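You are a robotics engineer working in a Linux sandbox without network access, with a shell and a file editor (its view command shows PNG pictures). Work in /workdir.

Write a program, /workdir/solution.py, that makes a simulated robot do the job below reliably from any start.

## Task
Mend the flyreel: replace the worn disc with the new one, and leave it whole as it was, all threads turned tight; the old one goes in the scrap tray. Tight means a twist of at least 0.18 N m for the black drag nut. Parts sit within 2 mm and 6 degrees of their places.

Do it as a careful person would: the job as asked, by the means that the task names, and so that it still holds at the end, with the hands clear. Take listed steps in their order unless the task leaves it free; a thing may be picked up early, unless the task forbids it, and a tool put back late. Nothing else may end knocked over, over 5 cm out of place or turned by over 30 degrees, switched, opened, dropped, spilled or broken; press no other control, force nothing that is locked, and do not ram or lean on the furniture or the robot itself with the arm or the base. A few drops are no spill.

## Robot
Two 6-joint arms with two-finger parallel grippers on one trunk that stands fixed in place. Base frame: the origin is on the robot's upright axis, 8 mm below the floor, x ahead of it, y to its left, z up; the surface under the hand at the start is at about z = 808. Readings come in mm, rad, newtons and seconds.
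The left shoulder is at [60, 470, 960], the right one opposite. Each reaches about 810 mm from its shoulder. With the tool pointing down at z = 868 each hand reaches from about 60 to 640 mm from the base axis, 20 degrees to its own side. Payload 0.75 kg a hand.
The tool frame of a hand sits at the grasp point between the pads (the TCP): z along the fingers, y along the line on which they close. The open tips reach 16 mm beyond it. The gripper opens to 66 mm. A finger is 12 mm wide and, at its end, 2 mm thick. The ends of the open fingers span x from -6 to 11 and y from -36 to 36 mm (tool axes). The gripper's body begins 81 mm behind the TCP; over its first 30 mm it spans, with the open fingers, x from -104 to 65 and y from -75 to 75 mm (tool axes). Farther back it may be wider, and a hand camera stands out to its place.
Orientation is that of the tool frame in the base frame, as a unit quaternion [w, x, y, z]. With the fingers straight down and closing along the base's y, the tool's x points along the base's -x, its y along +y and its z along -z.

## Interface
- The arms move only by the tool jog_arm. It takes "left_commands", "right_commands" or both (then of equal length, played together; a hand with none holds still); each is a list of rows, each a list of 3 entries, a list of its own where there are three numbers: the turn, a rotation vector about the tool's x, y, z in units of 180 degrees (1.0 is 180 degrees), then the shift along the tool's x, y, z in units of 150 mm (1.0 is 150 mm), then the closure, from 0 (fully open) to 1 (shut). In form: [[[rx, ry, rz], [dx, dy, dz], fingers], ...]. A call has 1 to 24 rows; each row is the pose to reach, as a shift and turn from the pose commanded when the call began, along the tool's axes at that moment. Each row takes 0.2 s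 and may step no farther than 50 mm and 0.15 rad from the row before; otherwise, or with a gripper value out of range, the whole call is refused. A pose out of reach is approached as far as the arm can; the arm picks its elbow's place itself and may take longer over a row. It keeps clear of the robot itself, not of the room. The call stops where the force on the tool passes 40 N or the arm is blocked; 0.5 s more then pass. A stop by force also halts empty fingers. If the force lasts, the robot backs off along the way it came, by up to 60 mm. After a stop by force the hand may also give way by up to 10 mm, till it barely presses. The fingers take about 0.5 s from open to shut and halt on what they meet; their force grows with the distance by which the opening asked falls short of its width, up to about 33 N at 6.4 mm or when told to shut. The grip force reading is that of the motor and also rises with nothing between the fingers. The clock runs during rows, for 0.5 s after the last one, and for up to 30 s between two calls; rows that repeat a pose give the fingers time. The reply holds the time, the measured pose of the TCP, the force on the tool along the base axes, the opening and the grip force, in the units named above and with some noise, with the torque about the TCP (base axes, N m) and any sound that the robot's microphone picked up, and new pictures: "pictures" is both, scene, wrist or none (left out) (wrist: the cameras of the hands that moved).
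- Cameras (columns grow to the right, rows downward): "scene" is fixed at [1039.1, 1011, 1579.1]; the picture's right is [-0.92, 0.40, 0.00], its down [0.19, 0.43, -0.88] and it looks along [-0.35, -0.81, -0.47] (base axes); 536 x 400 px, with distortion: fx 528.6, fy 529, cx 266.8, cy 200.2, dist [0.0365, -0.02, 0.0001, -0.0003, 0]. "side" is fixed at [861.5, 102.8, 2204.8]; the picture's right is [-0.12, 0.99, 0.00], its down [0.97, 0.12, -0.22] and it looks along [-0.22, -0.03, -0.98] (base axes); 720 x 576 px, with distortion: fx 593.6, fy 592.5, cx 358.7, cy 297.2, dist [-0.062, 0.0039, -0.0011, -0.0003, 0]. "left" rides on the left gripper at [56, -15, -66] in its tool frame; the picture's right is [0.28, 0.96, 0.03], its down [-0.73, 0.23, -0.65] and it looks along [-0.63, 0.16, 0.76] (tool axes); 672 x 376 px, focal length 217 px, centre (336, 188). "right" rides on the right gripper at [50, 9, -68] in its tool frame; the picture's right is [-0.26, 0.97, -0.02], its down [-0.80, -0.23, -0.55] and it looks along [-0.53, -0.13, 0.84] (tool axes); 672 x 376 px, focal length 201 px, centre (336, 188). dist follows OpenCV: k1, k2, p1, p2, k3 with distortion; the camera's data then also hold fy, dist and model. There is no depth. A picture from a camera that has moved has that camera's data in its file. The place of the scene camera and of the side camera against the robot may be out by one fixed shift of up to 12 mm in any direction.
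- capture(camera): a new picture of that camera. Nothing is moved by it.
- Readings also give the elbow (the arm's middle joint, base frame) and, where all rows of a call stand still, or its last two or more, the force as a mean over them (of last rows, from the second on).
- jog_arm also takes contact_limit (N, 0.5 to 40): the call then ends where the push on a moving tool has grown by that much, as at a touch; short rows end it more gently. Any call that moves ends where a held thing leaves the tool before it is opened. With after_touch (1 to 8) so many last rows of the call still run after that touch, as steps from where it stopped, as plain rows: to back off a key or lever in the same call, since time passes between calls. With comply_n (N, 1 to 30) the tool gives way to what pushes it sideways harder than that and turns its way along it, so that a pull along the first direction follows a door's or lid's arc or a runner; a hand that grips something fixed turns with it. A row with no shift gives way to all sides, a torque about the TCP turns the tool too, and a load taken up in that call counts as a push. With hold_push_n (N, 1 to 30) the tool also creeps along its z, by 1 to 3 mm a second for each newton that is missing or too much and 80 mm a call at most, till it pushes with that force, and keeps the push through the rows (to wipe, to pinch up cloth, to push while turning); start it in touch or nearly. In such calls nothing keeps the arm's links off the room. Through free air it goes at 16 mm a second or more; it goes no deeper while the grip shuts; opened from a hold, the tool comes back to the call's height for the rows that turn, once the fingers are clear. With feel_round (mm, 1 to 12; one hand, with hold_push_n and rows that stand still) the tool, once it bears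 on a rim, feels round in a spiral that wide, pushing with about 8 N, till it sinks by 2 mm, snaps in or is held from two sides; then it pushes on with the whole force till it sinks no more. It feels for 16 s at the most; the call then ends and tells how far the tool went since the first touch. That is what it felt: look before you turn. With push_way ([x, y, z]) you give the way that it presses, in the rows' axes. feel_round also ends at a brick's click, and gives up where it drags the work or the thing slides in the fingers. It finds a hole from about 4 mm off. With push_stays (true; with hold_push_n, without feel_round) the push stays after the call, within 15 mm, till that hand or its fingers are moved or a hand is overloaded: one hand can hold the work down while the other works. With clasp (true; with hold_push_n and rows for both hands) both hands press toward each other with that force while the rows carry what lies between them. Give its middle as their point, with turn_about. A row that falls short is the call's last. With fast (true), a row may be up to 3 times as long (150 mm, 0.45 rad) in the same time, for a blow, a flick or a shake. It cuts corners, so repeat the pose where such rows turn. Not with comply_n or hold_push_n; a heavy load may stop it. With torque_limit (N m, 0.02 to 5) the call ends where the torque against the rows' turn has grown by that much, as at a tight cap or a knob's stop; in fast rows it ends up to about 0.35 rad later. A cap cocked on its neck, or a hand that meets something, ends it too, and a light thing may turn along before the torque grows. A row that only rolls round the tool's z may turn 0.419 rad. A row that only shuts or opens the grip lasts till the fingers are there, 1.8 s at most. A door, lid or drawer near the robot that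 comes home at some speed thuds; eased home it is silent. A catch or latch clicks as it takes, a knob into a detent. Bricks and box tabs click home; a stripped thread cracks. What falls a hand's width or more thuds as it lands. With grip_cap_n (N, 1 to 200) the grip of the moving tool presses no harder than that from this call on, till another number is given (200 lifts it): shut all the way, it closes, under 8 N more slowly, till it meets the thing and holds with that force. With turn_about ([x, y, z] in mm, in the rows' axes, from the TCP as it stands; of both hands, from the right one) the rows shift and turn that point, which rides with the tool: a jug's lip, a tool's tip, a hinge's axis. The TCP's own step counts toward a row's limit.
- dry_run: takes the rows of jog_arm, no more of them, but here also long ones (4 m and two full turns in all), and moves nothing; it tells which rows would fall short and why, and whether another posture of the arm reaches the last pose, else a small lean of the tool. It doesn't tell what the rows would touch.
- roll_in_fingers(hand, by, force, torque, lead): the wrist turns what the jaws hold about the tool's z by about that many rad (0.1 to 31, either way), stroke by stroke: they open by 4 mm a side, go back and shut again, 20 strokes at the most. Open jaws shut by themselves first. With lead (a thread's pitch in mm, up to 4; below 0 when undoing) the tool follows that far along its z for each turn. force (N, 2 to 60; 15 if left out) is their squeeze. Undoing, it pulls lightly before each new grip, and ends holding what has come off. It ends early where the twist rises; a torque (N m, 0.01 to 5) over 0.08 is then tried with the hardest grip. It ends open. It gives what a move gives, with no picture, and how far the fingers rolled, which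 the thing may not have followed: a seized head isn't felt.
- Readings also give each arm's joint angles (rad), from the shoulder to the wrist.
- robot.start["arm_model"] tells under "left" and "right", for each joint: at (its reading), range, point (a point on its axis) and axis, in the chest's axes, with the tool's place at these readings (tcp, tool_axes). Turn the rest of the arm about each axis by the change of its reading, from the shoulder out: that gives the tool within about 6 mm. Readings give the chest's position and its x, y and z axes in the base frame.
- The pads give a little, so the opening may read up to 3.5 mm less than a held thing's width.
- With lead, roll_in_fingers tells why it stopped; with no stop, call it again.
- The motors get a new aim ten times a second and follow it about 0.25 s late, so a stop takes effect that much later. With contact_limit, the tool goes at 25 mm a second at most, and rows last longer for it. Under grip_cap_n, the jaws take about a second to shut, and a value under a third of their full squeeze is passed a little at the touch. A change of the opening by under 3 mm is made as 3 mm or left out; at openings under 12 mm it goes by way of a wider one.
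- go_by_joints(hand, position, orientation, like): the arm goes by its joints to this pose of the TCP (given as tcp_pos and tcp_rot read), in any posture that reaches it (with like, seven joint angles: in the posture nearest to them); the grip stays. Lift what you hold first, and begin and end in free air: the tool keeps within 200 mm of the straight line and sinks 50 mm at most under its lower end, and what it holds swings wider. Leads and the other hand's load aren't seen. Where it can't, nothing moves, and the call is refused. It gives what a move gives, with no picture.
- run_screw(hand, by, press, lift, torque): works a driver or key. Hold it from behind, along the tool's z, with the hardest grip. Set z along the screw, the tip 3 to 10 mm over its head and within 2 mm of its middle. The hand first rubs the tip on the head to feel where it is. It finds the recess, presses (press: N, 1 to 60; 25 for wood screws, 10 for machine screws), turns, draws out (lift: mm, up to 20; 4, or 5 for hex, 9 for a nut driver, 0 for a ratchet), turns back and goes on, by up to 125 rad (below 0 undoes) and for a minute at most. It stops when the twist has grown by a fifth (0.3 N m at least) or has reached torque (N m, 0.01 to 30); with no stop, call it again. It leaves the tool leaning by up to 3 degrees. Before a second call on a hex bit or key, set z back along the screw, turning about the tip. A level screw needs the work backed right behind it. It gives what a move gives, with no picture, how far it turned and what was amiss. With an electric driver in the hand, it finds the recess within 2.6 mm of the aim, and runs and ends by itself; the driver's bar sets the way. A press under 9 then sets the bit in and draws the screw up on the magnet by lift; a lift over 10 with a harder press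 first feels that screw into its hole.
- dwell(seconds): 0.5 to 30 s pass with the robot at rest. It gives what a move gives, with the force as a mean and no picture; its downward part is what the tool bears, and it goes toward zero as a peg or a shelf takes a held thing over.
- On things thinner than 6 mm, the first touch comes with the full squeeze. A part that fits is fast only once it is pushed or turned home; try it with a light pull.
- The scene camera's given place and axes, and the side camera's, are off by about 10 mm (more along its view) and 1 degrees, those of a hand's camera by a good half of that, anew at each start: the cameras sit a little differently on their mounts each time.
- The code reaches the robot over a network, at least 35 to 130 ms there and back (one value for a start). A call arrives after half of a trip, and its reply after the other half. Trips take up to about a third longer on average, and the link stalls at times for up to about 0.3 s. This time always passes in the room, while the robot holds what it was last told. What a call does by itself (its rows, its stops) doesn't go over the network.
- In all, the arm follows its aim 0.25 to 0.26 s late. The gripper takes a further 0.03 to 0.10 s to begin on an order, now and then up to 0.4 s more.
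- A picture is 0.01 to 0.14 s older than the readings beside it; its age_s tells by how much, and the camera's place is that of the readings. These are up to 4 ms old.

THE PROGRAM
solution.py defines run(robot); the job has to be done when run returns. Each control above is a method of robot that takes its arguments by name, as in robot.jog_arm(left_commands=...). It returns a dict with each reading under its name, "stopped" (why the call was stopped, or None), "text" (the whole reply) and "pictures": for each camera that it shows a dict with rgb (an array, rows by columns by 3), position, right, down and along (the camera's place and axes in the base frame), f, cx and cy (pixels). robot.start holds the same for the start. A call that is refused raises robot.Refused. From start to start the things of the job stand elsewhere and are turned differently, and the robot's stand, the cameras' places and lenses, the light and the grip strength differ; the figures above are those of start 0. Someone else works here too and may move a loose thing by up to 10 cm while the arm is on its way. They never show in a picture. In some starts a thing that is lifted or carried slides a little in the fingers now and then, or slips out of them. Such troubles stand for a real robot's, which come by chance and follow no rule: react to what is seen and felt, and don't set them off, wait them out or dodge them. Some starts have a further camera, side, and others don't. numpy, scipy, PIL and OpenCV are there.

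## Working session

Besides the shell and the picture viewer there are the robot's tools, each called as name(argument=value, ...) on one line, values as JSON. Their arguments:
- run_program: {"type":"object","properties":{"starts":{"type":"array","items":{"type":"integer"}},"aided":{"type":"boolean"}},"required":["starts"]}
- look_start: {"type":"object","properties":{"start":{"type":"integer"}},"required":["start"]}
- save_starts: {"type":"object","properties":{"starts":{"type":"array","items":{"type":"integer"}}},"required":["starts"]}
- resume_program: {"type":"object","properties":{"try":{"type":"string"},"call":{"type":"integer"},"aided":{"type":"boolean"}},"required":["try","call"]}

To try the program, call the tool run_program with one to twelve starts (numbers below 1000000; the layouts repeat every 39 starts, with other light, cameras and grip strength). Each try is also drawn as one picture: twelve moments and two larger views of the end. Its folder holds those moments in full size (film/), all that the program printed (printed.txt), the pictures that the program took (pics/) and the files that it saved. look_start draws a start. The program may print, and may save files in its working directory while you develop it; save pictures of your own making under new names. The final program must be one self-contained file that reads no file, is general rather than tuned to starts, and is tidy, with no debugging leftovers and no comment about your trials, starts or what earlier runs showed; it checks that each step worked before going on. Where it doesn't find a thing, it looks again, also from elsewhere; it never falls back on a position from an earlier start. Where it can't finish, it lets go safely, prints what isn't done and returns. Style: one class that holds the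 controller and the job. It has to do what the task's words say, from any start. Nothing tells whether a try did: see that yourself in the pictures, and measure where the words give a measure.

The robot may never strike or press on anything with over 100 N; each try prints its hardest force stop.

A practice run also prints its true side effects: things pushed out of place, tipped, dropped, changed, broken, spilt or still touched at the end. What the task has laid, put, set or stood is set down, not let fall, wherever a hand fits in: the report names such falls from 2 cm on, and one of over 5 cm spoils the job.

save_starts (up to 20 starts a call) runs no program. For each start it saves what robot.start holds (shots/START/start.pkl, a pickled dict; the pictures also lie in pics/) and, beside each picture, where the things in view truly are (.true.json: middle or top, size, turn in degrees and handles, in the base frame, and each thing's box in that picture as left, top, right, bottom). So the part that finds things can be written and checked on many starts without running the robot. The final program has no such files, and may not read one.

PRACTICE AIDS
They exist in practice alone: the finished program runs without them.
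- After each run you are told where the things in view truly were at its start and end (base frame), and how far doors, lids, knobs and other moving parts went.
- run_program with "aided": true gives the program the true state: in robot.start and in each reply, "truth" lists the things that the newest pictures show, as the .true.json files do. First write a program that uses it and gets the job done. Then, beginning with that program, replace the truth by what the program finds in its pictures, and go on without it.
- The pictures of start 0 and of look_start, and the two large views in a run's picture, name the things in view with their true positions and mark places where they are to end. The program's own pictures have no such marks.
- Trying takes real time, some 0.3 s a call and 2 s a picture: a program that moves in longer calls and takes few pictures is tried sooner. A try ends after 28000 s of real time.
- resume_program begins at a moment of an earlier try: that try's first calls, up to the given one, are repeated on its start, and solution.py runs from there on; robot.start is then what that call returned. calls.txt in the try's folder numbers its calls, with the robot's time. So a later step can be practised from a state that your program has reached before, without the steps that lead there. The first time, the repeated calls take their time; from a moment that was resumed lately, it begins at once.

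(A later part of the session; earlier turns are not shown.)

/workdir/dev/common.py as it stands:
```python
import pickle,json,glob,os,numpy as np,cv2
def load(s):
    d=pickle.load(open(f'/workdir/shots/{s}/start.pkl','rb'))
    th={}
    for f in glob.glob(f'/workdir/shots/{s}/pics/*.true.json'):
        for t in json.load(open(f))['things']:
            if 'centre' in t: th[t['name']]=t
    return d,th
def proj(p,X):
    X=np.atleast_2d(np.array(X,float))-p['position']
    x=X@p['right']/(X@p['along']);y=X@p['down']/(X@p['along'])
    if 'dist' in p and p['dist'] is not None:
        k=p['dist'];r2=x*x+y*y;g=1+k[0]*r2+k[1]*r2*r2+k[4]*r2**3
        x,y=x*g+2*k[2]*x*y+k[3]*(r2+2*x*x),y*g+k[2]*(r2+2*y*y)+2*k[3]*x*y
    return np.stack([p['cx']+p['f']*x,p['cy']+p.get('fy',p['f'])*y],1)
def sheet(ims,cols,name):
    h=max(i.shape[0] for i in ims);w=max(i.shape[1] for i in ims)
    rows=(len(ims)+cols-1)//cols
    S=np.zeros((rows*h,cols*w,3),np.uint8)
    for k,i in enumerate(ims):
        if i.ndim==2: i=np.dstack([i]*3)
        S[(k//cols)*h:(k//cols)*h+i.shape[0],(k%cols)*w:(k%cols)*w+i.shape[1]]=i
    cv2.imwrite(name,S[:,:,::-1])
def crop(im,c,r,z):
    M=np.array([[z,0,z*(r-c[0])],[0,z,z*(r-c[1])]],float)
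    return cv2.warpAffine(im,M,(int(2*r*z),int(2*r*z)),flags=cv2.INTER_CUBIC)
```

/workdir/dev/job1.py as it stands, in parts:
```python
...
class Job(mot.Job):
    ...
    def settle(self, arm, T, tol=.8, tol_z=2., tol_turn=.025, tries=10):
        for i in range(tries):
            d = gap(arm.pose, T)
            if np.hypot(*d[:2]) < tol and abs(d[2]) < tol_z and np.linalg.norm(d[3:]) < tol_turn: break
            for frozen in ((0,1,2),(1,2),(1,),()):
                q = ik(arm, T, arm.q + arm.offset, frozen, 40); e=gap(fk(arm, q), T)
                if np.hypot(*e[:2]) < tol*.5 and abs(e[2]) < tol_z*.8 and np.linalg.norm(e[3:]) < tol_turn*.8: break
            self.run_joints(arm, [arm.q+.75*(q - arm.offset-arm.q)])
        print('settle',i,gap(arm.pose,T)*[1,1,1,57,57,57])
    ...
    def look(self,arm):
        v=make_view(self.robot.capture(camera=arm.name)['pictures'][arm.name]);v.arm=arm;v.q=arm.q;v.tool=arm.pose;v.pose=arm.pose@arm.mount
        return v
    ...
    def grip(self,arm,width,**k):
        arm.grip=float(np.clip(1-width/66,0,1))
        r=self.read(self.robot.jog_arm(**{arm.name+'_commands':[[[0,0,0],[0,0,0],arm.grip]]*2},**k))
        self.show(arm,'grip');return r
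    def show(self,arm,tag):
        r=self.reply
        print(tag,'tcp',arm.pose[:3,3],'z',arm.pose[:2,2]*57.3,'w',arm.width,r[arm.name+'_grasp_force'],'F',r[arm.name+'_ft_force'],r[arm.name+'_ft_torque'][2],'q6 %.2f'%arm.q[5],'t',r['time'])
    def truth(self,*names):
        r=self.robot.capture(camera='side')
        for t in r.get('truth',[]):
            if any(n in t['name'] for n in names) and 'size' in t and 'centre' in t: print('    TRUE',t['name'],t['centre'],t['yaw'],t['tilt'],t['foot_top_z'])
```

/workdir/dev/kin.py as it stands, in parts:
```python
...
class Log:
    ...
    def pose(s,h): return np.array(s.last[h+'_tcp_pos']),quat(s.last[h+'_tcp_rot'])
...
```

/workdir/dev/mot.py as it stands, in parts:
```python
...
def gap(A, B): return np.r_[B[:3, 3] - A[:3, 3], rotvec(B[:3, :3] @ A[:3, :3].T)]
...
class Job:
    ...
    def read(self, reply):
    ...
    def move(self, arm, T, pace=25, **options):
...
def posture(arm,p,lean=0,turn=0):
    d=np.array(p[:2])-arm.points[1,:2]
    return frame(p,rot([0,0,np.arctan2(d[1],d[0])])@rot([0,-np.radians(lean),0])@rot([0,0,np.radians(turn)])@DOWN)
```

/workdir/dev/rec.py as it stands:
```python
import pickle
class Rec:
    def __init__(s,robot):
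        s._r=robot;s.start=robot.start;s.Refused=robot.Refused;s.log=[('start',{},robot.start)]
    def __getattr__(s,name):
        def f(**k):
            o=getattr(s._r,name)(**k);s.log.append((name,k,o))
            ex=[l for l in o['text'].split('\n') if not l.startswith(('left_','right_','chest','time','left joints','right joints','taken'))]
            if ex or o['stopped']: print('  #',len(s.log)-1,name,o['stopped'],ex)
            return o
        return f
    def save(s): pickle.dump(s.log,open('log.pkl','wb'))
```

```bash
cd /workdir; ls runs/010_start0 runs/010_start0/*/; cat runs/010_start0/out.txt | tail -40; cat runs/010_start0/calls.txt | tail -12; cat runs/010_start0/printed.txt | tail
```

```text
runs/010_start0:
calls.txt
film
film.png
log.pkl
out.txt
pics
printed.txt
solution.py
state.pkl

runs/010_start0/film/:
00_0s.png
01_5s.png
02_11s.png
03_11s.png
04_16s.png
05_24s.png
06_29s.png
07_38s.png
08_44s.png
09_44s.png
10_83s.png
11_83s.png

runs/010_start0/pics/:
000_left.json
000_left.png
000_right.json
000_right.png
000_scene.json
000_scene.png
000_side.json
000_side.png
010_left.json
010_left.png
014_left.json
014_left.png
017_left.json
017_left.png
021_left.json
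021_left.png
025_left.json
025_left.png
028_left.json
028_left.png
035_left.json
035_left.png
038_left.json
038_left.png
041_left.json
041_left.png
042_side.json
042_side.png
[[ 5. 27. 10.  0.  7. 10.]
 [ 5. 30. 23.  9.  9.  2.]
 [ 8. 33. 23.  6.  7.  3.]
 [ 7. 29. 18.  8.  3.  2.]]
view 0.9590163934426229 [-0.9  3.8 -2.4  0.2  1.4  4.4]
view 0.9482758620689655 [ 1.9 -2.4  0.9  0.5  0.   0. ]
view 0.9437751004016064 [-1.4 -0.9  0.2 -0.5  0.6 -0.4]
view 0.91701244813278 [ 1.2 -0.5  0.5 -0.1 -0.1 -0.1]
view 0.9367588932806324 [-0.2 -0.1 -0.1 -0.3  0.2 -0.1]
view 0.9490196078431372 [ 0.1 -0.1 -0.   0.   0.   0. ]
fingers 1.0 [ 0.1 -0.1  1.7 -0.   0.1 -0.4]
cost 4.919359440781731 reel [429.4  37.1 849.8] scale 0.996 [ 0.   0.2 -0.   0.4 -1.2 -4.6]
settle 1 [-0.5 -0.  -1.4  0.7  0.3 -0.4]
settle 2 [-0.2 -0.2  0.8 -0.4 -0.5  0.2]
grip tcp [429.5  37.2 879. ] z [-0.5  0.4] w 25.6 16.2 F [10.7, -10.7, 4.9] -0.01 q6 0.08 t 43.9
  # 32 roll_in_fingers the arm has no room for the strokes ['fingers rolled: -2.67', 'strokes: 5', 'stopped: the arm has no room for the strokes']
roll tcp [428.2  38.2 885. ] z [-1.3  0.7] w 25.2 21.8 F [4.0, -4.7, 1.5] -0.02 q6 3.06 t 82.7
    TRUE gold fly spool [426.0, 38.0, 846.0] -1.0 0 [823.0, 869.0]
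    TRUE black drag nut [426.0, 38.0, 872.0] 103.0 0 [863.0, 881.0]
23 33.5 s capture
24 38.2 s jog_arm
25 39.0 s jog_arm
26 40.4 s jog_arm
27 41.2 s jog_arm
28 42.0 s jog_arm
29 42.1 s capture
30 43.9 s jog_arm
31 44.0 s capture
32 82.7 s roll_in_fingers
33 82.8 s capture
34 82.9 s capture
```

View /workdir/runs/010_start0/film.png

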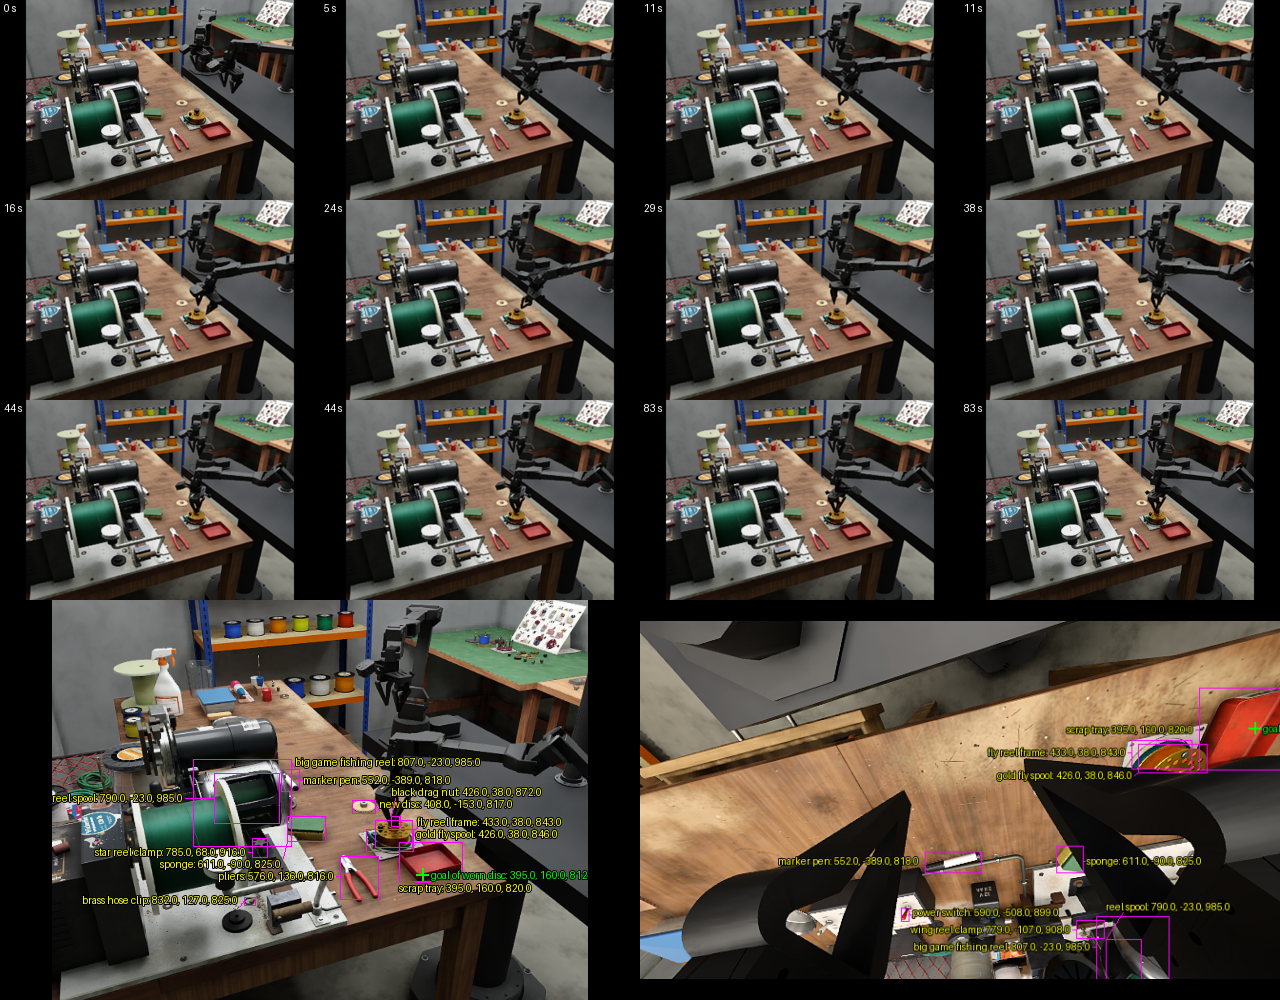

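```bash
cd /workdir; python -c "
import sys;sys.path.insert(0,'dev')
from common import *
sheet([cv2.imread(f'runs/010_start0/pics/{n}_left.png')[:,:,::-1] for n in ('035','038','041')],2,'v/a.png')
import pickle
l=pickle.load(open('runs/010_start0/log.pkl','rb'));print(l[32][2]['text']);print(l[32][2].keys())
"
```

```text
time: 82.7
left_tcp_pos: [426.7, 42.4, 886.5]
left_tcp_rot: [-0.008, 0.89, -0.455, -0.021]
left_ft_force: [4.0, -4.7, 1.5]
left_ft_torque: [0.1, 0.2, -0.02]
left_width: 25.2
left_grasp_force: 21.8
left_joint angles: [0.862, 0.902, 0.0, 0.712, 0.002, 1.571, 3.06]
left_elbow: [237.0, 263.1, 1099.1]
right_tcp_pos: [250.2, -297.3, 1049.3]
right_tcp_rot: [0.001, -0.001, 1.0, 0.006]
right_ft_force: [0.7, 2.1, 0.8]
right_ft_torque: [-0.11, 0.0, 0.0]
right_width: 66.0
right_grasp_force: 0.2
right_joint angles: [0.731, -0.342, 0.0, 1.958, 0.009, 1.517, 0.728]
right_elbow: [27.0, -500.1, 1262.9]
chest position: [-0.1, 0.1, 959.7]
chest axes: [[1.0, 0.0, 0.0], [0.0, 1.0, 0.0], [0.0, 0.0, 1.0]]
fingers rolled: -2.67
strokes: 5
stopped: the arm has no room for the strokes
dict_keys(['stopped', 'text', 'time', 'left_tcp_pos', 'left_tcp_rot', 'left_ft_force', 'left_ft_torque', 'left_width', 'left_grasp_force', 'left_joint angles', 'left_elbow', 'right_tcp_pos', 'right_tcp_rot', 'right_ft_force', 'right_ft_torque', 'right_width', 'right_grasp_force', 'right_joint angles', 'right_elbow', 'chest position', 'chest axes', 'fingers rolled', 'strokes', 'truth', 'pictures'])
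```

View /workdir/v/a.png

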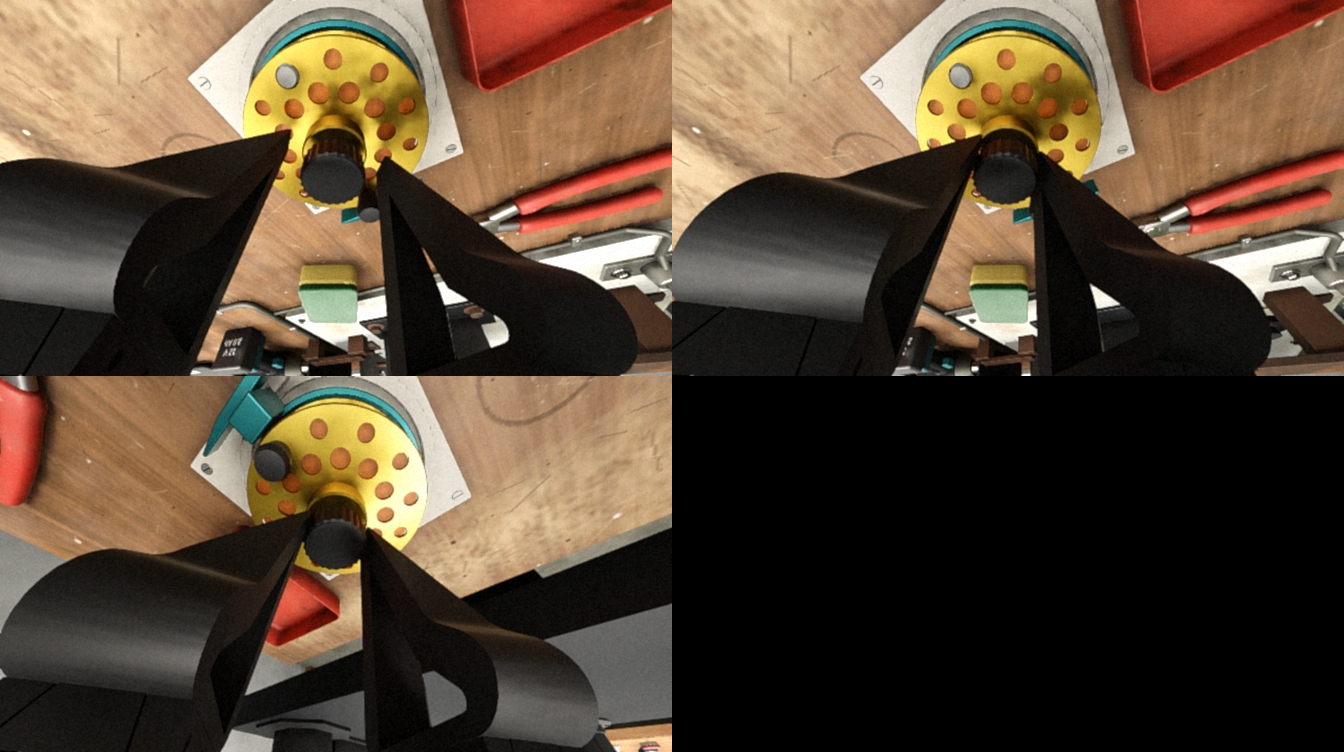

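```bash
cd /workdir; cp runs/010_start0/state.pkl dev/state010.pkl; cat > solution.py <<'E'
import sys,pickle; sys.path.insert(0,'/workdir/dev')
from job1 import *
from rec import Rec
np.set_printoptions(suppress=True,linewidth=250,precision=1)
def run(robot):
    sys.stdout=open('out.txt','w',buffering=1)
    robot=Rec(robot)
    try: main(robot)
    finally: robot.save()
def roll(j,a,to,**k):
    d=-(to-a.q[5]);n=int(np.ceil(abs(d)/.35))
    rows=[[[0,0,d*(i+1)/n/np.pi],[0,0,0],a.grip] for i in range(n)]
    return j.read(j.robot.jog_arm(**{a.name+'_commands':rows},**k))
def main(robot):
    j=Job.__new__(Job);j.__dict__.update(pickle.load(open('/workdir/dev/state010.pkl','rb')));j.robot=robot;j.read(robot.start)
    a=j.arms['left'];print(a.axes[5],a.home,a.points[5]);j.truth('nut','gold')
    for i in range(6):
        j.grip(a,36,grip_cap_n=200);roll(j,a,-2.8);j.show(a,'back');j.truth('nut','gold');j.grip(a,0)
        roll(j,a,2.8);j.show(a,'rolled');j.truth('nut','gold');j.look(a)
E
```

```text
(no output)
```

resume_program(try="010_start0", call=30, aided=true)

```text
start 0: the program ran to its end; ended at 104 s after 43 calls; force stops 0; side effects: fly spool is still touched; picture: runs/011_start0/film.png
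truly, at the start (base frame, mm): new disc middle [408.0, -153.0, 817.0], turned -52.0 degrees; gold fly spool middle [427.0, 38.0, 846.0], turned -2.0 degrees; black drag nut middle [427.0, 38.0, 872.0], turned -47.0 degrees; scrap tray top [395.0, 160.0, 812.0], turned -93.0 degrees; scrap tray middle [395.0, 160.0, 820.0], turned -93.0 degrees; fly reel frame middle [434.0, 38.0, 843.0], turned 178.0 degrees; pliers middle [576.0, 136.0, 816.0], turned -95.0 degrees; sponge middle [611.0, -90.0, 825.0]; reel clicker button middle [693.0, -19.0, 1028.0], slid to -0.0 (shut 0.0, open 12.0); marker pen middle [552.0, -389.0, 818.0], turned -88.0 degrees; driver battery middle [679.0, -337.0, 839.0], turned -97.0 degrees
truly, at the end (base frame, mm): new disc middle [408.0, -153.0, 817.0], turned -52.0 degrees; gold fly spool middle [424.0, 38.0, 847.0], turned 167.0 degrees; black drag nut middle [424.0, 39.0, 873.0], turned -89.0 degrees; scrap tray top [395.0, 160.0, 812.0], turned -93.0 degrees; fly reel frame middle [431.0, 38.0, 843.0], turned 178.0 degrees; scrap tray middle [395.0, 160.0, 820.0], turned -93.0 degrees; pliers middle [576.0, 136.0, 816.0], turned -95.0 degrees; sponge middle [611.0, -90.0, 825.0]; reel clicker button middle [693.0, -19.0, 1028.0], slid to -0.0 (shut 0.0, open 12.0); star reel clamp middle [785.0, 68.0, 916.0], turned to 0.0 degrees (shut 0.0, open 90.0); wing reel clamp middle [779.0, -107.0, 908.0], turned to 0.0 degrees (shut 0.0, open 90.0); reel spool middle [790.0, -23.0, 985.0], turned to 0.0 degrees (shut 0.0, open 360.0); big game fishing reel middle [807.0, -23.0, 985.0], turned -92.0 degrees; marker pen middle [552.0, -389.0, 818.0], turned -88.0 degrees; brass hose clip middle [832.0, 127.0, 825.0], turned -55.0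 degrees; power switch middle [590.0, -508.0, 899.0], turned to -0.0 degrees (shut 0.0, open 48.0)
truly, parts that move: reel clicker button slides from 0 (shut) to 12 (open) mm: -0 at the start, -0 to -0 on the way, -0 at the end; power switch turns from 0 (shut) to 48 (open) degrees: -0 at the start, -0 to -0 on the way, -0 at the end; star reel clamp turns from 0 (shut) to 90 (open) degrees: 0 at the start, 0 to 0 on the way, 0 at the end; reel spool turns from 0 (shut) to 360 (open) degrees: 0 at the start, 0 to 0 on the way, 0 at the end; wing reel clamp turns from 0 (shut) to 90 (open) degrees: 0 at the start, 0 to 0 on the way, 0 at the end
```

```bash
cd /workdir; cat $(ls -d runs/* | tail -1)/out.txt
```

```text
[ 0. -0.  1.] [[  -1.     0.    -0.   326.9]
 [   0.     1.     0.   133.1]
 [   0.     0.    -1.  1024.9]
 [   0.     0.     0.     1. ]] [ 328.   131.7 1119.9]
    TRUE gold fly spool [427.0, 38.0, 846.0] -2.0 0 [823.0, 869.0]
    TRUE black drag nut [427.0, 39.0, 872.0] -47.0 0 [863.0, 881.0]
grip tcp [429.3  37.6 878.3] z [-0.6  0.4] w 35.6 0.2 F [8.0, -8.1, 2.4] -0.01 q6 0.08 t 45.2
back tcp [428.3  38.  877.1] z [-0.8  0.6] w 35.6 0.0 F [-11.2, 14.3, -1.8] -0.05 q6 -2.80 t 47.6
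    TRUE gold fly spool [427.0, 38.0, 846.0] -2.0 0 [823.0, 869.0]
    TRUE black drag nut [427.0, 39.0, 872.0] -47.0 0 [863.0, 881.0]
grip tcp [428.7  37.4 877.2] z [-0.7  0.4] w 24.8 32.8 F [7.5, -9.0, 1.9] -0.05 q6 -2.80 t 48.9
rolled tcp [427.   36.1 878.4] z [-1.   0.5] w 24.8 33.1 F [-6.4, 6.8, -1.3] -0.02 q6 2.79 t 52.9
    TRUE gold fly spool [425.0, 36.0, 847.0] 1.0 1 [823.0, 871.0]
    TRUE black drag nut [425.0, 36.0, 874.0] -87.0 1 [864.0, 883.0]
grip tcp [428.   35.7 876.9] z [-0.7  0.3] w 36.0 0.0 F [7.9, -10.2, 2.4] 0.03 q6 2.80 t 54.4
back tcp [426.2  37.5 872.5] z [-1.1  0.8] w 36.0 0.0 F [-3.5, 5.2, -1.5] -0.01 q6 -2.79 t 58.2
    TRUE gold fly spool [425.0, 36.0, 846.0] 1.0 0 [823.0, 869.0]
    TRUE black drag nut [425.0, 36.0, 873.0] -87.0 0 [864.0, 882.0]
grip tcp [425.7  37.4 872.5] z [-1.2  0.8] w 29.2 32.7 F [-5.7, 6.9, -0.2] 0.02 q6 -2.79 t 59.5
rolled tcp [427.8  37.7 875.2] z [-1.   0.8] w 29.2 33.2 F [-8.3, 10.9, -3.3] -0.05 q6 2.79 t 63.3
    TRUE gold fly spool [425.0, 37.0, 849.0] -40.0 3 [823.0, 875.0]
    TRUE black drag nut [425.0, 36.0, 874.0] -88.0 1 [864.0, 883.0]
grip tcp [427.3  38.1 875.3] z [-1.1  0.9] w 36.0 0.0 F [-5.4, 5.4, -0.8] -0.02 q6 2.80 t 64.5
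back tcp [427.5  37.4 875.2] z [-1.   0.7] w 36.0 0.1 F [-8.9, 9.4, -2.2] 0.04 q6 -2.80 t 68.3
    TRUE gold fly spool [425.0, 37.0, 846.0] -40.0 0 [823.0, 869.0]
    TRUE black drag nut [425.0, 37.0, 873.0] -88.0 0 [864.0, 882.0]
grip tcp [427.1  37.2 875.3] z [-1.1  0.6] w 29.2 32.6 F [0.8, -1.1, -0.9] 0.0 q6 -2.80 t 69.6
rolled tcp [427.5  36.  874.9] z [-0.7  0.5] w 29.2 33.2 F [5.3, -6.7, 2.2] -0.07 q6 2.79 t 73.6
    TRUE gold fly spool [425.0, 36.0, 846.0] -81.0 0 [823.0, 869.0]
    TRUE black drag nut [425.0, 36.0, 873.0] -86.0 0 [864.0, 882.0]
grip tcp [427.1  36.7 875. ] z [-0.9  0.7] w 36.0 0.1 F [-3.1, 3.9, -1.4] -0.01 q6 2.79 t 74.8
back tcp [426.4  37.2 874.2] z [-1.1  0.8] w 36.0 0.1 F [-9.2, 11.4, -2.4] 0.01 q6 -2.78 t 78.6
    TRUE gold fly spool [425.0, 36.0, 846.0] -81.0 0 [823.0, 869.0]
    TRUE black drag nut [425.0, 36.0, 873.0] -86.0 0 [864.0, 882.0]
grip tcp [426.1  37.  874.4] z [-1.1  0.8] w 29.2 32.9 F [-7.8, 8.6, 0.2] 0.03 q6 -2.79 t 79.9
rolled tcp [426.8  37.3 875.3] z [-1.1  0.8] w 29.2 32.6 F [-12.4, 15.2, 0.5] -0.02 q6 2.80 t 83.7
    TRUE gold fly spool [425.0, 36.0, 848.0] -121.0 1 [824.0, 872.0]
    TRUE black drag nut [424.0, 36.0, 873.0] -87.0 0 [864.0, 882.0]
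grip tcp [427.1  36.8 876.2] z [-1.   0.7] w 36.4 0.0 F [-3.5, 4.6, -0.1] 0.0 q6 2.80 t 84.9
back tcp [427.3  36.8 876.2] z [-1.   0.6] w 36.4 0.0 F [-9.7, 10.7, -2.3] -0.01 q6 -2.79 t 88.7
    TRUE gold fly spool [424.0, 36.0, 846.0] -121.0 0 [823.0, 869.0]
    TRUE black drag nut [424.0, 36.0, 873.0] -87.0 0 [864.0, 882.0]
grip tcp [427.   36.9 876.3] z [-1.   0.7] w 28.8 33.1 F [-10.4, 12.3, 0.0] 0.01 q6 -2.80 t 90.0
rolled tcp [427.3  37.1 877.4] z [-0.9  0.7] w 28.8 33.2 F [-12.8, 15.0, 0.5] -0.01 q6 2.79 t 93.8
    TRUE gold fly spool [424.0, 39.0, 848.0] -152.0 1 [824.0, 872.0]
    TRUE black drag nut [424.0, 38.0, 873.0] -89.0 0 [864.0, 882.0]
grip tcp [427.5  36.1 877.5] z [-0.8  0.4] w 36.0 0.1 F [-1.1, 2.4, 0.5] -0.02 q6 2.80 t 95.2
back tcp [427.1  37.6 875.2] z [-0.9  0.7] w 36.0 0.0 F [0.5, -1.9, 0.8] 0.01 q6 -2.79 t 99.0
    TRUE gold fly spool [424.0, 39.0, 846.0] -152.0 0 [823.0, 869.0]
    TRUE black drag nut [424.0, 39.0, 873.0] -89.0 0 [864.0, 882.0]
grip tcp [427.5  37.  875.1] z [-0.8  0.6] w 28.8 32.9 F [12.8, -15.1, 5.8] 0.0 q6 -2.80 t 100.3
rolled tcp [427.   36.6 876.2] z [-0.9  0.6] w 29.2 32.3 F [8.0, -8.1, 1.7] 0.0 q6 2.79 t 104.1
    TRUE gold fly spool [424.0, 38.0, 847.0] 167.0 1 [823.0, 871.0]
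    TRUE black drag nut [424.0, 39.0, 873.0] -89.0 0 [864.0, 882.0]
```

```bash
cd /workdir; python - <<'E'
s=open('solution.py').read()
i=s.index("    for i in range(6)")
s=s[:i]+'''    c=j.reel[:3,3]
    for i in range(7):
        j.grip(a,36,grip_cap_n=200);roll(j,a,-2.8)
        T=a.pose.copy();T[:3,3]=c+[0,0,33+.9*i];x=T[:3,0];T[:3,:3]=rot([0,0,np.arctan2(-x[1],-x[0])])@DOWN
        j.settle(a,T);j.truth('nut');j.grip(a,0,grip_cap_n=200 if i==0 else 12)
        roll(j,a,2.8);j.show(a,'rolled');j.truth('nut');j.look(a)
'''
open('solution.py','w').write(s)
E
```

```text
(no output)
```

resume_program(try="010_start0", call=30, aided=true)

```text
start 0: the program ran to its end; ended at 137 s after 70 calls; force stops 0; side effects: fly nut is still touched; picture: runs/012_start0/film.png
truly, at the start (base frame, mm): new disc middle [408.0, -153.0, 817.0], turned -52.0 degrees; gold fly spool middle [427.0, 38.0, 846.0], turned -2.0 degrees; black drag nut middle [427.0, 38.0, 872.0], turned -47.0 degrees; scrap tray top [395.0, 160.0, 812.0], turned -93.0 degrees; scrap tray middle [395.0, 160.0, 820.0], turned -93.0 degrees; fly reel frame middle [434.0, 38.0, 843.0], turned 178.0 degrees; pliers middle [576.0, 136.0, 816.0], turned -95.0 degrees; sponge middle [611.0, -90.0, 825.0]; reel clicker button middle [693.0, -19.0, 1028.0], slid to -0.0 (shut 0.0, open 12.0); marker pen middle [552.0, -389.0, 818.0], turned -88.0 degrees; driver battery middle [679.0, -337.0, 839.0], turned -97.0 degrees
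truly, at the end (base frame, mm): new disc middle [408.0, -153.0, 817.0], turned -52.0 degrees; gold fly spool middle [426.0, 39.0, 846.0], turned -1.0 degrees; black drag nut middle [426.0, 38.0, 876.0], turned 36.0 degrees; scrap tray top [395.0, 160.0, 812.0], turned -93.0 degrees; fly reel frame middle [433.0, 39.0, 843.0], turned 178.0 degrees; scrap tray middle [395.0, 160.0, 820.0], turned -93.0 degrees; pliers middle [576.0, 136.0, 816.0], turned -95.0 degrees; sponge middle [611.0, -90.0, 825.0]; reel clicker button middle [693.0, -19.0, 1028.0], slid to -0.0 (shut 0.0, open 12.0); star reel clamp middle [785.0, 68.0, 916.0], turned to 0.0 degrees (shut 0.0, open 90.0); reel spool middle [790.0, -23.0, 985.0], turned to 0.0 degrees (shut 0.0, open 360.0); wing reel clamp middle [779.0, -107.0, 908.0], turned to 0.0 degrees (shut 0.0, open 90.0); big game fishing reel middle [807.0, -23.0, 985.0], turned -92.0 degrees; marker pen middle [552.0, -389.0, 818.0], turned -88.0 degrees; brass hose clip middle [832.0, 127.0, 825.0], turned -55.0 degrees; power switch middle [590.0, -508.0, 899.0], turned to -0.0 degrees (shut 0.0, open 48.0)
truly, parts that move: reel clicker button slides from 0 (shut) to 12 (open) mm: -0 at the start, -0 to -0 on the way, -0 at the end; star reel clamp turns from 0 (shut) to 90 (open) degrees: 0 at the start, 0 to 0 on the way, 0 at the end; wing reel clamp turns from 0 (shut) to 90 (open) degrees: 0 at the start, 0 to 0 on the way, 0 at the end; reel spool turns from 0 (shut) to 360 (open) degrees: 0 at the start, 0 to 0 on the way, 0 at the end; power switch turns from 0 (shut) to 48 (open) degrees: -0 at the start, -0 to -0 on the way, -0 at the end
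```

```bash
cd /workdir; cat $(ls -d runs/* | tail -1)/out.txt | tail -n +5
```

```text
    TRUE gold fly spool [427.0, 38.0, 846.0] -2.0 0 [823.0, 869.0]
    TRUE black drag nut [427.0, 39.0, 872.0] -47.0 0 [863.0, 881.0]
grip tcp [429.3  37.6 878.3] z [-0.6  0.4] w 35.6 0.2 F [8.0, -8.1, 2.4] -0.01 q6 0.08 t 45.2
settle 2 [-0.4  0.5 -0.3 -0.5 -0.2  0.3]
    TRUE black drag nut [427.0, 39.0, 872.0] -47.0 0 [863.0, 881.0]
grip tcp [429.3  37.2 883. ] z [-0.3  0.8] w 25.2 32.5 F [-7.2, 8.5, 0.0] -0.01 q6 -2.80 t 50.7
rolled tcp [428.7  34.9 883.6] z [-0.2  0.4] w 25.2 32.8 F [5.1, -5.1, 3.6] -0.04 q6 2.79 t 54.5
    TRUE black drag nut [426.0, 37.0, 873.0] -87.0 0 [864.0, 882.0]
grip tcp [428.8  34.8 883.5] z [-0.1  0.4] w 36.0 0.0 F [5.1, -5.6, 1.2] -0.01 q6 2.80 t 56.0
settle 9 [-0.6  0.4 -0.6 -0.5 -0.5  0.2]
    TRUE black drag nut [426.0, 37.0, 873.0] -87.0 0 [864.0, 882.0]
grip tcp [429.9  36.1 887.7] z [-0.3  0.5] w 25.6 9.7 F [-14.4, 16.5, -0.2] -0.01 q6 -2.80 t 70.3
rolled tcp [430.1  35.2 888.7] z [-0.4  0.4] w 25.6 10.0 F [-10.1, 10.7, -3.5] -0.03 q6 2.79 t 74.3
    TRUE black drag nut [427.0, 37.0, 874.0] -128.0 0 [865.0, 883.0]
grip tcp [430.3  35.6 888.9] z [-0.4  0.5] w 35.6 0.0 F [-11.2, 12.8, -3.1] -0.04 q6 2.80 t 75.6
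settle 0 [-0.5  0.4 -0.6 -0.7 -0.5  0. ]
    TRUE black drag nut [427.0, 37.0, 874.0] -128.0 0 [865.0, 883.0]
grip tcp [430.7  35.3 887. ] z [-0.2  0.3] w 26.0 10.0 F [13.7, -15.8, 5.7] 0.05 q6 -2.80 t 81.7
rolled tcp [430.4  35.9 888. ] z [-0.3  0.4] w 26.0 10.0 F [-2.8, 2.5, -0.1] -0.03 q6 2.79 t 85.7
    TRUE black drag nut [428.0, 37.0, 875.0] -168.0 0 [866.0, 884.0]
grip tcp [430.6  36.1 888. ] z [-0.3  0.5] w 36.0 0.0 F [0.7, 0.3, -1.0] 0.01 q6 2.80 t 87.2
settle 3 [-0.1 -0.1 -0.1 -0.7 -0.6 -0.1]
    TRUE black drag nut [428.0, 37.0, 875.0] -168.0 0 [866.0, 884.0]
grip tcp [431.   35.6 888.2] z [-0.   0.3] w 26.0 9.8 F [-6.7, 6.6, 1.0] 0.0 q6 -2.79 t 95.3
rolled tcp [431.   36.  888.7] z [-0.1  0.3] w 26.0 10.4 F [-12.8, 14.6, 0.6] -0.02 q6 2.79 t 99.1
    TRUE black drag nut [428.0, 37.0, 875.0] 152.0 0 [866.0, 884.0]
grip tcp [430.6  36.8 888.7] z [-0.2  0.5] w 36.0 0.0 F [-13.3, 16.0, -2.6] -0.06 q6 2.80 t 100.6
settle 4 [ 0.3 -0.5  1.7 -0.8 -0.8 -0. ]
    TRUE black drag nut [428.0, 37.0, 875.0] 152.0 0 [866.0, 884.0]
grip tcp [428.8  37.5 884.9] z [-0.9  0.8] w 26.0 10.2 F [-5.9, 7.1, 0.2] 0.02 q6 -2.80 t 109.9
rolled tcp [427.7  36.3 886.3] z [-0.8  0.7] w 26.0 9.4 F [-10.8, 13.0, 0.3] 0.02 q6 2.79 t 113.8
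    TRUE black drag nut [426.0, 35.0, 879.0] 112.0 0 [869.0, 888.0]
grip tcp [428.9  35.6 887.3] z [-0.6  0.5] w 36.0 0.0 F [5.0, -7.1, 2.2] -0.04 q6 2.80 t 115.0
settle 1 [-0.3  0.5 -1.8 -0.8 -0.4  0.2]
    TRUE black drag nut [425.0, 36.0, 876.0] 115.0 0 [867.0, 885.0]
grip tcp [430.1  36.1 888.1] z [-0.3  0.6] w 25.6 9.9 F [5.2, -7.3, 4.2] 0.01 q6 -2.81 t 121.6
rolled tcp [429.4  36.3 887.9] z [-0.2  0.7] w 25.6 10.2 F [10.9, -13.0, 7.2] 0.01 q6 2.80 t 125.6
    TRUE black drag nut [426.0, 38.0, 876.0] 73.0 1 [867.0, 885.0]
grip tcp [429.8  36.5 888. ] z [-0.2  0.7] w 35.6 0.1 F [-2.4, 1.9, -0.4] -0.01 q6 2.80 t 127.0
settle 0 [-0.4  0.5  0.7 -0.8 -0.2  0. ]
    TRUE black drag nut [426.0, 38.0, 876.0] 73.0 0 [867.0, 885.0]
grip tcp [429.6  37.4 887.4] z [-0.3  1. ] w 25.6 9.6 F [-9.0, 10.8, 0.5] 0.01 q6 -2.79 t 132.7
rolled tcp [429.1  36.7 887.2] z [-0.2  0.7] w 25.6 9.8 F [2.3, -2.4, 2.5] 0.0 q6 2.79 t 136.5
    TRUE black drag nut [426.0, 38.0, 876.0] 36.0 0 [867.0, 885.0]
```

```bash
cd /workdir; tail -4 runs/012_start0/calls.txt; python - <<'E'
s=open('solution.py').read()
i=s.index("    c=j.reel")
s=s[:i]+'''    c=j.reel[:3,3].copy();a.grip=1
    def up(d):
        T=a.pose.copy();T[2,3]+=d;j.move(a,T,pace=8)
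    def views(c,tag):
        for turn,lean,h,side in [(0,20,100,0),(70,15,70,-15),(120,25,80,0),(0,35,70,10),(-50,10,60,10),(-110,20,80,0)]:
            T=posture(a,c,lean,turn);T[:3,3]=c-T[:3,:3]@[8,side,h];j.move(a,T);j.read(robot.dwell(seconds=.5));v=j.look(a);print(tag,len(robot.log)-1)
    up(30);j.truth('nut','gold');j.look(a);roll(j,a,0);j.look(a)
    p=np.array([310,110,c[2]-42.7+24]);j.move(a,posture(a,p+[0,0,70]));j.settle(a,posture(a,p+[0,0,15]));j.look(a)
    j.move(a,posture(a,p-[0,0,4]),pace=4);j.show(a,'down');j.truth('nut');j.look(a);j.grip(a,45);up(40);j.look(a);j.truth('nut')
    j.move(a,posture(a,p+[0,0,100]));j.grip(a,66);views(c,'spool')
    j.grip(a,44);j.move(a,posture(a,c+[0,0,50],3));T=posture(a,c+[0,0,18.5]);j.move(a,T,pace=8);j.settle(a,T);j.look(a)
    j.grip(a,0,grip_cap_n=200);j.truth('gold');j.look(a);T=posture(a,c+[0,0,80],0);j.move(a,T,pace=8);j.show(a,'lifted');j.truth('gold','worn','frame');j.look(a)
    p=np.array([312,0,c[2]-42.7+27.7+18.5]);j.move(a,posture(a,p+[0,0,75]));j.settle(a,posture(a,p+[0,0,15]));j.look(a);j.truth('gold')
    j.move(a,posture(a,p-[0,0,4]),pace=4);j.show(a,'down');j.truth('gold');j.look(a);j.grip(a,45);up(40);j.look(a);j.truth('gold','worn','frame')
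    j.move(a,posture(a,p+[0,0,100]));j.grip(a,66);views(c-[0,0,20],'worn')
    print([t for t in robot.capture(camera='side')['truth'] if 'worn' in t['name'] or 'frame' in t['name']])
'''
open('solution.py','w').write(s)
E
```

```text
97 132.7 s jog_arm
98 136.5 s jog_arm
99 136.6 s capture
100 136.7 s capture
```

resume_program(try="012_start0", call=68, aided=true)

```text
start 0: the program crashed; ended at 99 s after 8 calls; force stops 0; side effects: fly frame was pushed out of place; fly nut is still touched; picture: runs/013_start0/film.png
truly, at the start (base frame, mm): new disc middle [408.0, -153.0, 817.0], turned -52.0 degrees; gold fly spool middle [427.0, 38.0, 846.0], turned -2.0 degrees; black drag nut middle [427.0, 38.0, 872.0], turned -47.0 degrees; scrap tray top [395.0, 160.0, 812.0], turned -93.0 degrees; scrap tray middle [395.0, 160.0, 820.0], turned -93.0 degrees; fly reel frame middle [434.0, 38.0, 843.0], turned 178.0 degrees; pliers middle [576.0, 136.0, 816.0], turned -95.0 degrees; sponge middle [611.0, -90.0, 825.0]; reel clicker button middle [693.0, -19.0, 1028.0], slid to -0.0 (shut 0.0, open 12.0); marker pen middle [552.0, -389.0, 818.0], turned -88.0 degrees; driver battery middle [679.0, -337.0, 839.0], turned -97.0 degrees
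truly, at the end (base frame, mm): new disc middle [408.0, -153.0, 817.0], turned -52.0 degrees; gold fly spool middle [305.0, 117.0, 864.0], turned 155.0 degrees; black drag nut middle [305.0, 116.0, 893.0], turned -9.0 degrees; scrap tray top [395.0, 160.0, 812.0], turned -93.0 degrees; fly reel frame middle [298.0, 120.0, 861.0], turned -26.0 degrees; scrap tray middle [395.0, 160.0, 820.0], turned -93.0 degrees; pliers middle [576.0, 136.0, 816.0], turned -95.0 degrees; sponge middle [611.0, -90.0, 825.0]; marker pen middle [552.0, -389.0, 818.0], turned -88.0 degrees; reel clicker button middle [693.0, -19.0, 1028.0], slid to -0.0 (shut 0.0, open 12.0); power switch middle [590.0, -508.0, 899.0], turned to -0.0 degrees (shut 0.0, open 48.0)
truly, parts that move: reel clicker button slides from 0 (shut) to 12 (open) mm: -0 at the start, -0 to -0 on the way, -0 at the end; star reel clamp turns from 0 (shut) to 90 (open) degrees: 0 at the start, 0 to 0 on the way, 0 at the end; wing reel clamp turns from 0 (shut) to 90 (open) degrees: 0 at the start, 0 to 0 on the way, 0 at the end; reel spool turns from 0 (shut) to 360 (open) degrees: 0 at the start, 0 to 0 on the way, 0 at the end; power switch turns from 0 (shut) to 48 (open) degrees: -0 at the start, -0 to -0 on the way, -0 at the end
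Traceback (most recent call last):
  File "solution.py", line 8, in run
    try: main(robot)
         ~~~~^^^^^^^
  File "solution.py", line 24, in main
    p=np.array([310,110,c[2]-42.7+24]);j.move(a,posture(a,p+[0,0,70]));j.settle(a,posture(a,p+[0,0,15]));j.look(a)
                                                                       ~~~~~~~~^^^^^^^^^^^^^^^^^^^^^^^^^
  File "/workdir/dev/job1.py", line 36, in settle
    self.run_joints(arm, [arm.q+.75*(q - arm.offset-arm.q)])
    ~~~~~~~~~~~~~~~^^^^^^^^^^^^^^^^^^^^^^^^^^^^^^^^^^^^^^^^^
  File "/workdir/dev/mot.py", line 47, in run_joints
    reply = self.read(self.robot.jog_arm(**{arm.name + '_commands': rows}, **options))
                      ~~~~~~~~~~~~~~~~~~^^^^^^^^^^^^^^^^^^^^^^^^^^^^^^^^^^^^^^^^^^^^^
  File "/workdir/dev/rec.py", line 7, in f
    o=getattr(s._r,name)(**k);s.log.append((name,k,o))
Refused: row 1 steps farther than a row can; nothing moved
```

```bash
cd /workdir; cat $(ls -d runs/* | tail -1)/out.txt | tail -n +5
```

```text
    TRUE gold fly spool [427.0, 37.0, 846.0] 1.0 0 [823.0, 869.0]
    TRUE black drag nut [428.0, 37.0, 875.0] -168.0 0 [866.0, 884.0]
    TRUE gold fly spool [425.0, 42.0, 863.0] -5.0 1 [838.0, 887.0]
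    TRUE black drag nut [425.0, 41.0, 891.0] -169.0 1 [882.0, 900.0]
```

resume_program(try="012_start0", call=98, aided=true)

```text
start 0: the program crashed; ended at 143 s after 8 calls; force stops 0; side effects: fly nut is still touched; picture: runs/014_start0/film.png
truly, at the start (base frame, mm): new disc middle [408.0, -153.0, 817.0], turned -52.0 degrees; gold fly spool middle [427.0, 38.0, 846.0], turned -2.0 degrees; black drag nut middle [427.0, 38.0, 872.0], turned -47.0 degrees; scrap tray top [395.0, 160.0, 812.0], turned -93.0 degrees; scrap tray middle [395.0, 160.0, 820.0], turned -93.0 degrees; fly reel frame middle [434.0, 38.0, 843.0], turned 178.0 degrees; pliers middle [576.0, 136.0, 816.0], turned -95.0 degrees; sponge middle [611.0, -90.0, 825.0]; reel clicker button middle [693.0, -19.0, 1028.0], slid to -0.0 (shut 0.0, open 12.0); marker pen middle [552.0, -389.0, 818.0], turned -88.0 degrees; driver battery middle [679.0, -337.0, 839.0], turned -97.0 degrees
truly, at the end (base frame, mm): new disc middle [408.0, -153.0, 817.0], turned -52.0 degrees; gold fly spool middle [426.0, 39.0, 846.0], turned -2.0 degrees; black drag nut middle [308.0, 113.0, 890.0], turned -125.0 degrees; scrap tray top [395.0, 160.0, 812.0], turned -93.0 degrees; scrap tray middle [395.0, 160.0, 820.0], turned -93.0 degrees; fly reel frame middle [433.0, 39.0, 843.0], turned 178.0 degrees; pliers middle [576.0, 136.0, 816.0], turned -95.0 degrees; sponge middle [611.0, -90.0, 825.0]; marker pen middle [552.0, -389.0, 818.0], turned -88.0 degrees; reel clicker button middle [693.0, -19.0, 1028.0], slid to -0.0 (shut 0.0, open 12.0); power switch middle [590.0, -508.0, 899.0], turned to -0.0 degrees (shut 0.0, open 48.0)
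truly, parts that move: reel clicker button slides from 0 (shut) to 12 (open) mm: -0 at the start, -0 to -0 on the way, -0 at the end; star reel clamp turns from 0 (shut) to 90 (open) degrees: 0 at the start, 0 to 0 on the way, 0 at the end; wing reel clamp turns from 0 (shut) to 90 (open) degrees: 0 at the start, 0 to 0 on the way, 0 at the end; reel spool turns from 0 (shut) to 360 (open) degrees: 0 at the start, 0 to 0 on the way, 0 at the end; power switch turns from 0 (shut) to 48 (open) degrees: -0 at the start, -0 to -0 on the way, -0 at the end
Traceback (most recent call last):
  File "solution.py", line 8, in run
    try: main(robot)
         ~~~~^^^^^^^
  File "solution.py", line 24, in main
    p=np.array([310,110,c[2]-42.7+24]);j.move(a,posture(a,p+[0,0,70]));j.settle(a,posture(a,p+[0,0,15]));j.look(a)
                                                                       ~~~~~~~~^^^^^^^^^^^^^^^^^^^^^^^^^
  File "/workdir/dev/job1.py", line 36, in settle
    self.run_joints(arm, [arm.q+.75*(q - arm.offset-arm.q)])
    ~~~~~~~~~~~~~~~^^^^^^^^^^^^^^^^^^^^^^^^^^^^^^^^^^^^^^^^^
  File "/workdir/dev/mot.py", line 47, in run_joints
    reply = self.read(self.robot.jog_arm(**{arm.name + '_commands': rows}, **options))
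                      ~~~~~~~~~~~~~~~~~~^^^^^^^^^^^^^^^^^^^^^^^^^^^^^^^^^^^^^^^^^^^^^
  File "/workdir/dev/rec.py", line 7, in f
    o=getattr(s._r,name)(**k);s.log.append((name,k,o))
Refused: row 1 steps farther than a row can; nothing moved
```

```bash
cd /workdir; cat $(ls -d runs/* | tail -1)/out.txt | tail -n +5
```

```text
    TRUE gold fly spool [426.0, 39.0, 846.0] -1.0 0 [823.0, 869.0]
    TRUE black drag nut [426.0, 38.0, 876.0] 36.0 0 [867.0, 885.0]
    TRUE gold fly spool [426.0, 39.0, 846.0] -2.0 0 [823.0, 869.0]
    TRUE black drag nut [425.0, 41.0, 897.0] 36.0 1 [888.0, 906.0]
```

```bash
cd /workdir; python - <<'E'
s=open('dev/job1.py').read()
s=s.replace("""        for i in range(tries):
            d = gap(arm.pose, T)""","""        d=gap(arm.pose,T)
        if np.linalg.norm(d[:3])>12 or np.linalg.norm(d[3:])>.08: self.move(arm,T,pace=12)
        for i in range(tries):
            d = gap(arm.pose, T)""")
open('dev/job1.py','w').write(s)
E
```

```text
(no output)
```

resume_program(try="012_start0", call=98, aided=true)

```text
start 0: the program ran to its end; ended at 236 s after 91 calls; force stops 0; side effects: none; picture: runs/015_start0/film.png
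truly, at the start (base frame, mm): new disc middle [408.0, -153.0, 817.0], turned -52.0 degrees; gold fly spool middle [427.0, 38.0, 846.0], turned -2.0 degrees; black drag nut middle [427.0, 38.0, 872.0], turned -47.0 degrees; scrap tray top [395.0, 160.0, 812.0], turned -93.0 degrees; scrap tray middle [395.0, 160.0, 820.0], turned -93.0 degrees; fly reel frame middle [434.0, 38.0, 843.0], turned 178.0 degrees; pliers middle [576.0, 136.0, 816.0], turned -95.0 degrees; sponge middle [611.0, -90.0, 825.0]; reel clicker button middle [693.0, -19.0, 1028.0], slid to -0.0 (shut 0.0, open 12.0); marker pen middle [552.0, -389.0, 818.0], turned -88.0 degrees; driver battery middle [679.0, -337.0, 839.0], turned -97.0 degrees
truly, at the end (base frame, mm): new disc middle [408.0, -153.0, 817.0], turned -52.0 degrees; gold fly spool middle [310.0, 1.0, 832.0], turned -14.0 degrees; black drag nut middle [306.0, 113.0, 817.0], turned -125.0 degrees; worn disc middle [425.0, 40.0, 826.0], turned 177.0 degrees; scrap tray top [398.0, 162.0, 812.0], turned -92.0 degrees; fly reel frame middle [432.0, 40.0, 843.0], turned 177.0 degrees; scrap tray middle [398.0, 162.0, 820.0], turned -92.0 degrees; pliers middle [576.0, 136.0, 816.0], turned -95.0 degrees; sponge middle [611.0, -90.0, 825.0]; reel clicker button middle [693.0, -19.0, 1028.0], slid to -0.0 (shut 0.0, open 12.0); star reel clamp middle [785.0, 68.0, 916.0], turned to 0.0 degrees (shut 0.0, open 90.0); marker pen middle [552.0, -389.0, 818.0], turned -88.0 degrees; reel spool middle [790.0, -23.0, 985.0], turned to 0.0 degrees (shut 0.0, open 360.0); big game fishing reel middle [807.0, -23.0, 985.0], turned -92.0 degrees; wing reel clamp middle [779.0, -107.0, 908.0], turned to 0.0 degrees (shut 0.0, open 90.0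); power switch middle [590.0, -508.0, 899.0], turned to -0.0 degrees (shut 0.0, open 48.0)
truly, parts that move: reel clicker button slides from 0 (shut) to 12 (open) mm: -0 at the start, -0 to -0 on the way, -0 at the end; star reel clamp turns from 0 (shut) to 90 (open) degrees: 0 at the start, 0 to 0 on the way, 0 at the end; reel spool turns from 0 (shut) to 360 (open) degrees: 0 at the start, 0 to 0 on the way, 0 at the end; wing reel clamp turns from 0 (shut) to 90 (open) degrees: 0 at the start, 0 to 0 on the way, 0 at the end; power switch turns from 0 (shut) to 48 (open) degrees: -0 at the start, -0 to -0 on the way, -0 at the end
```

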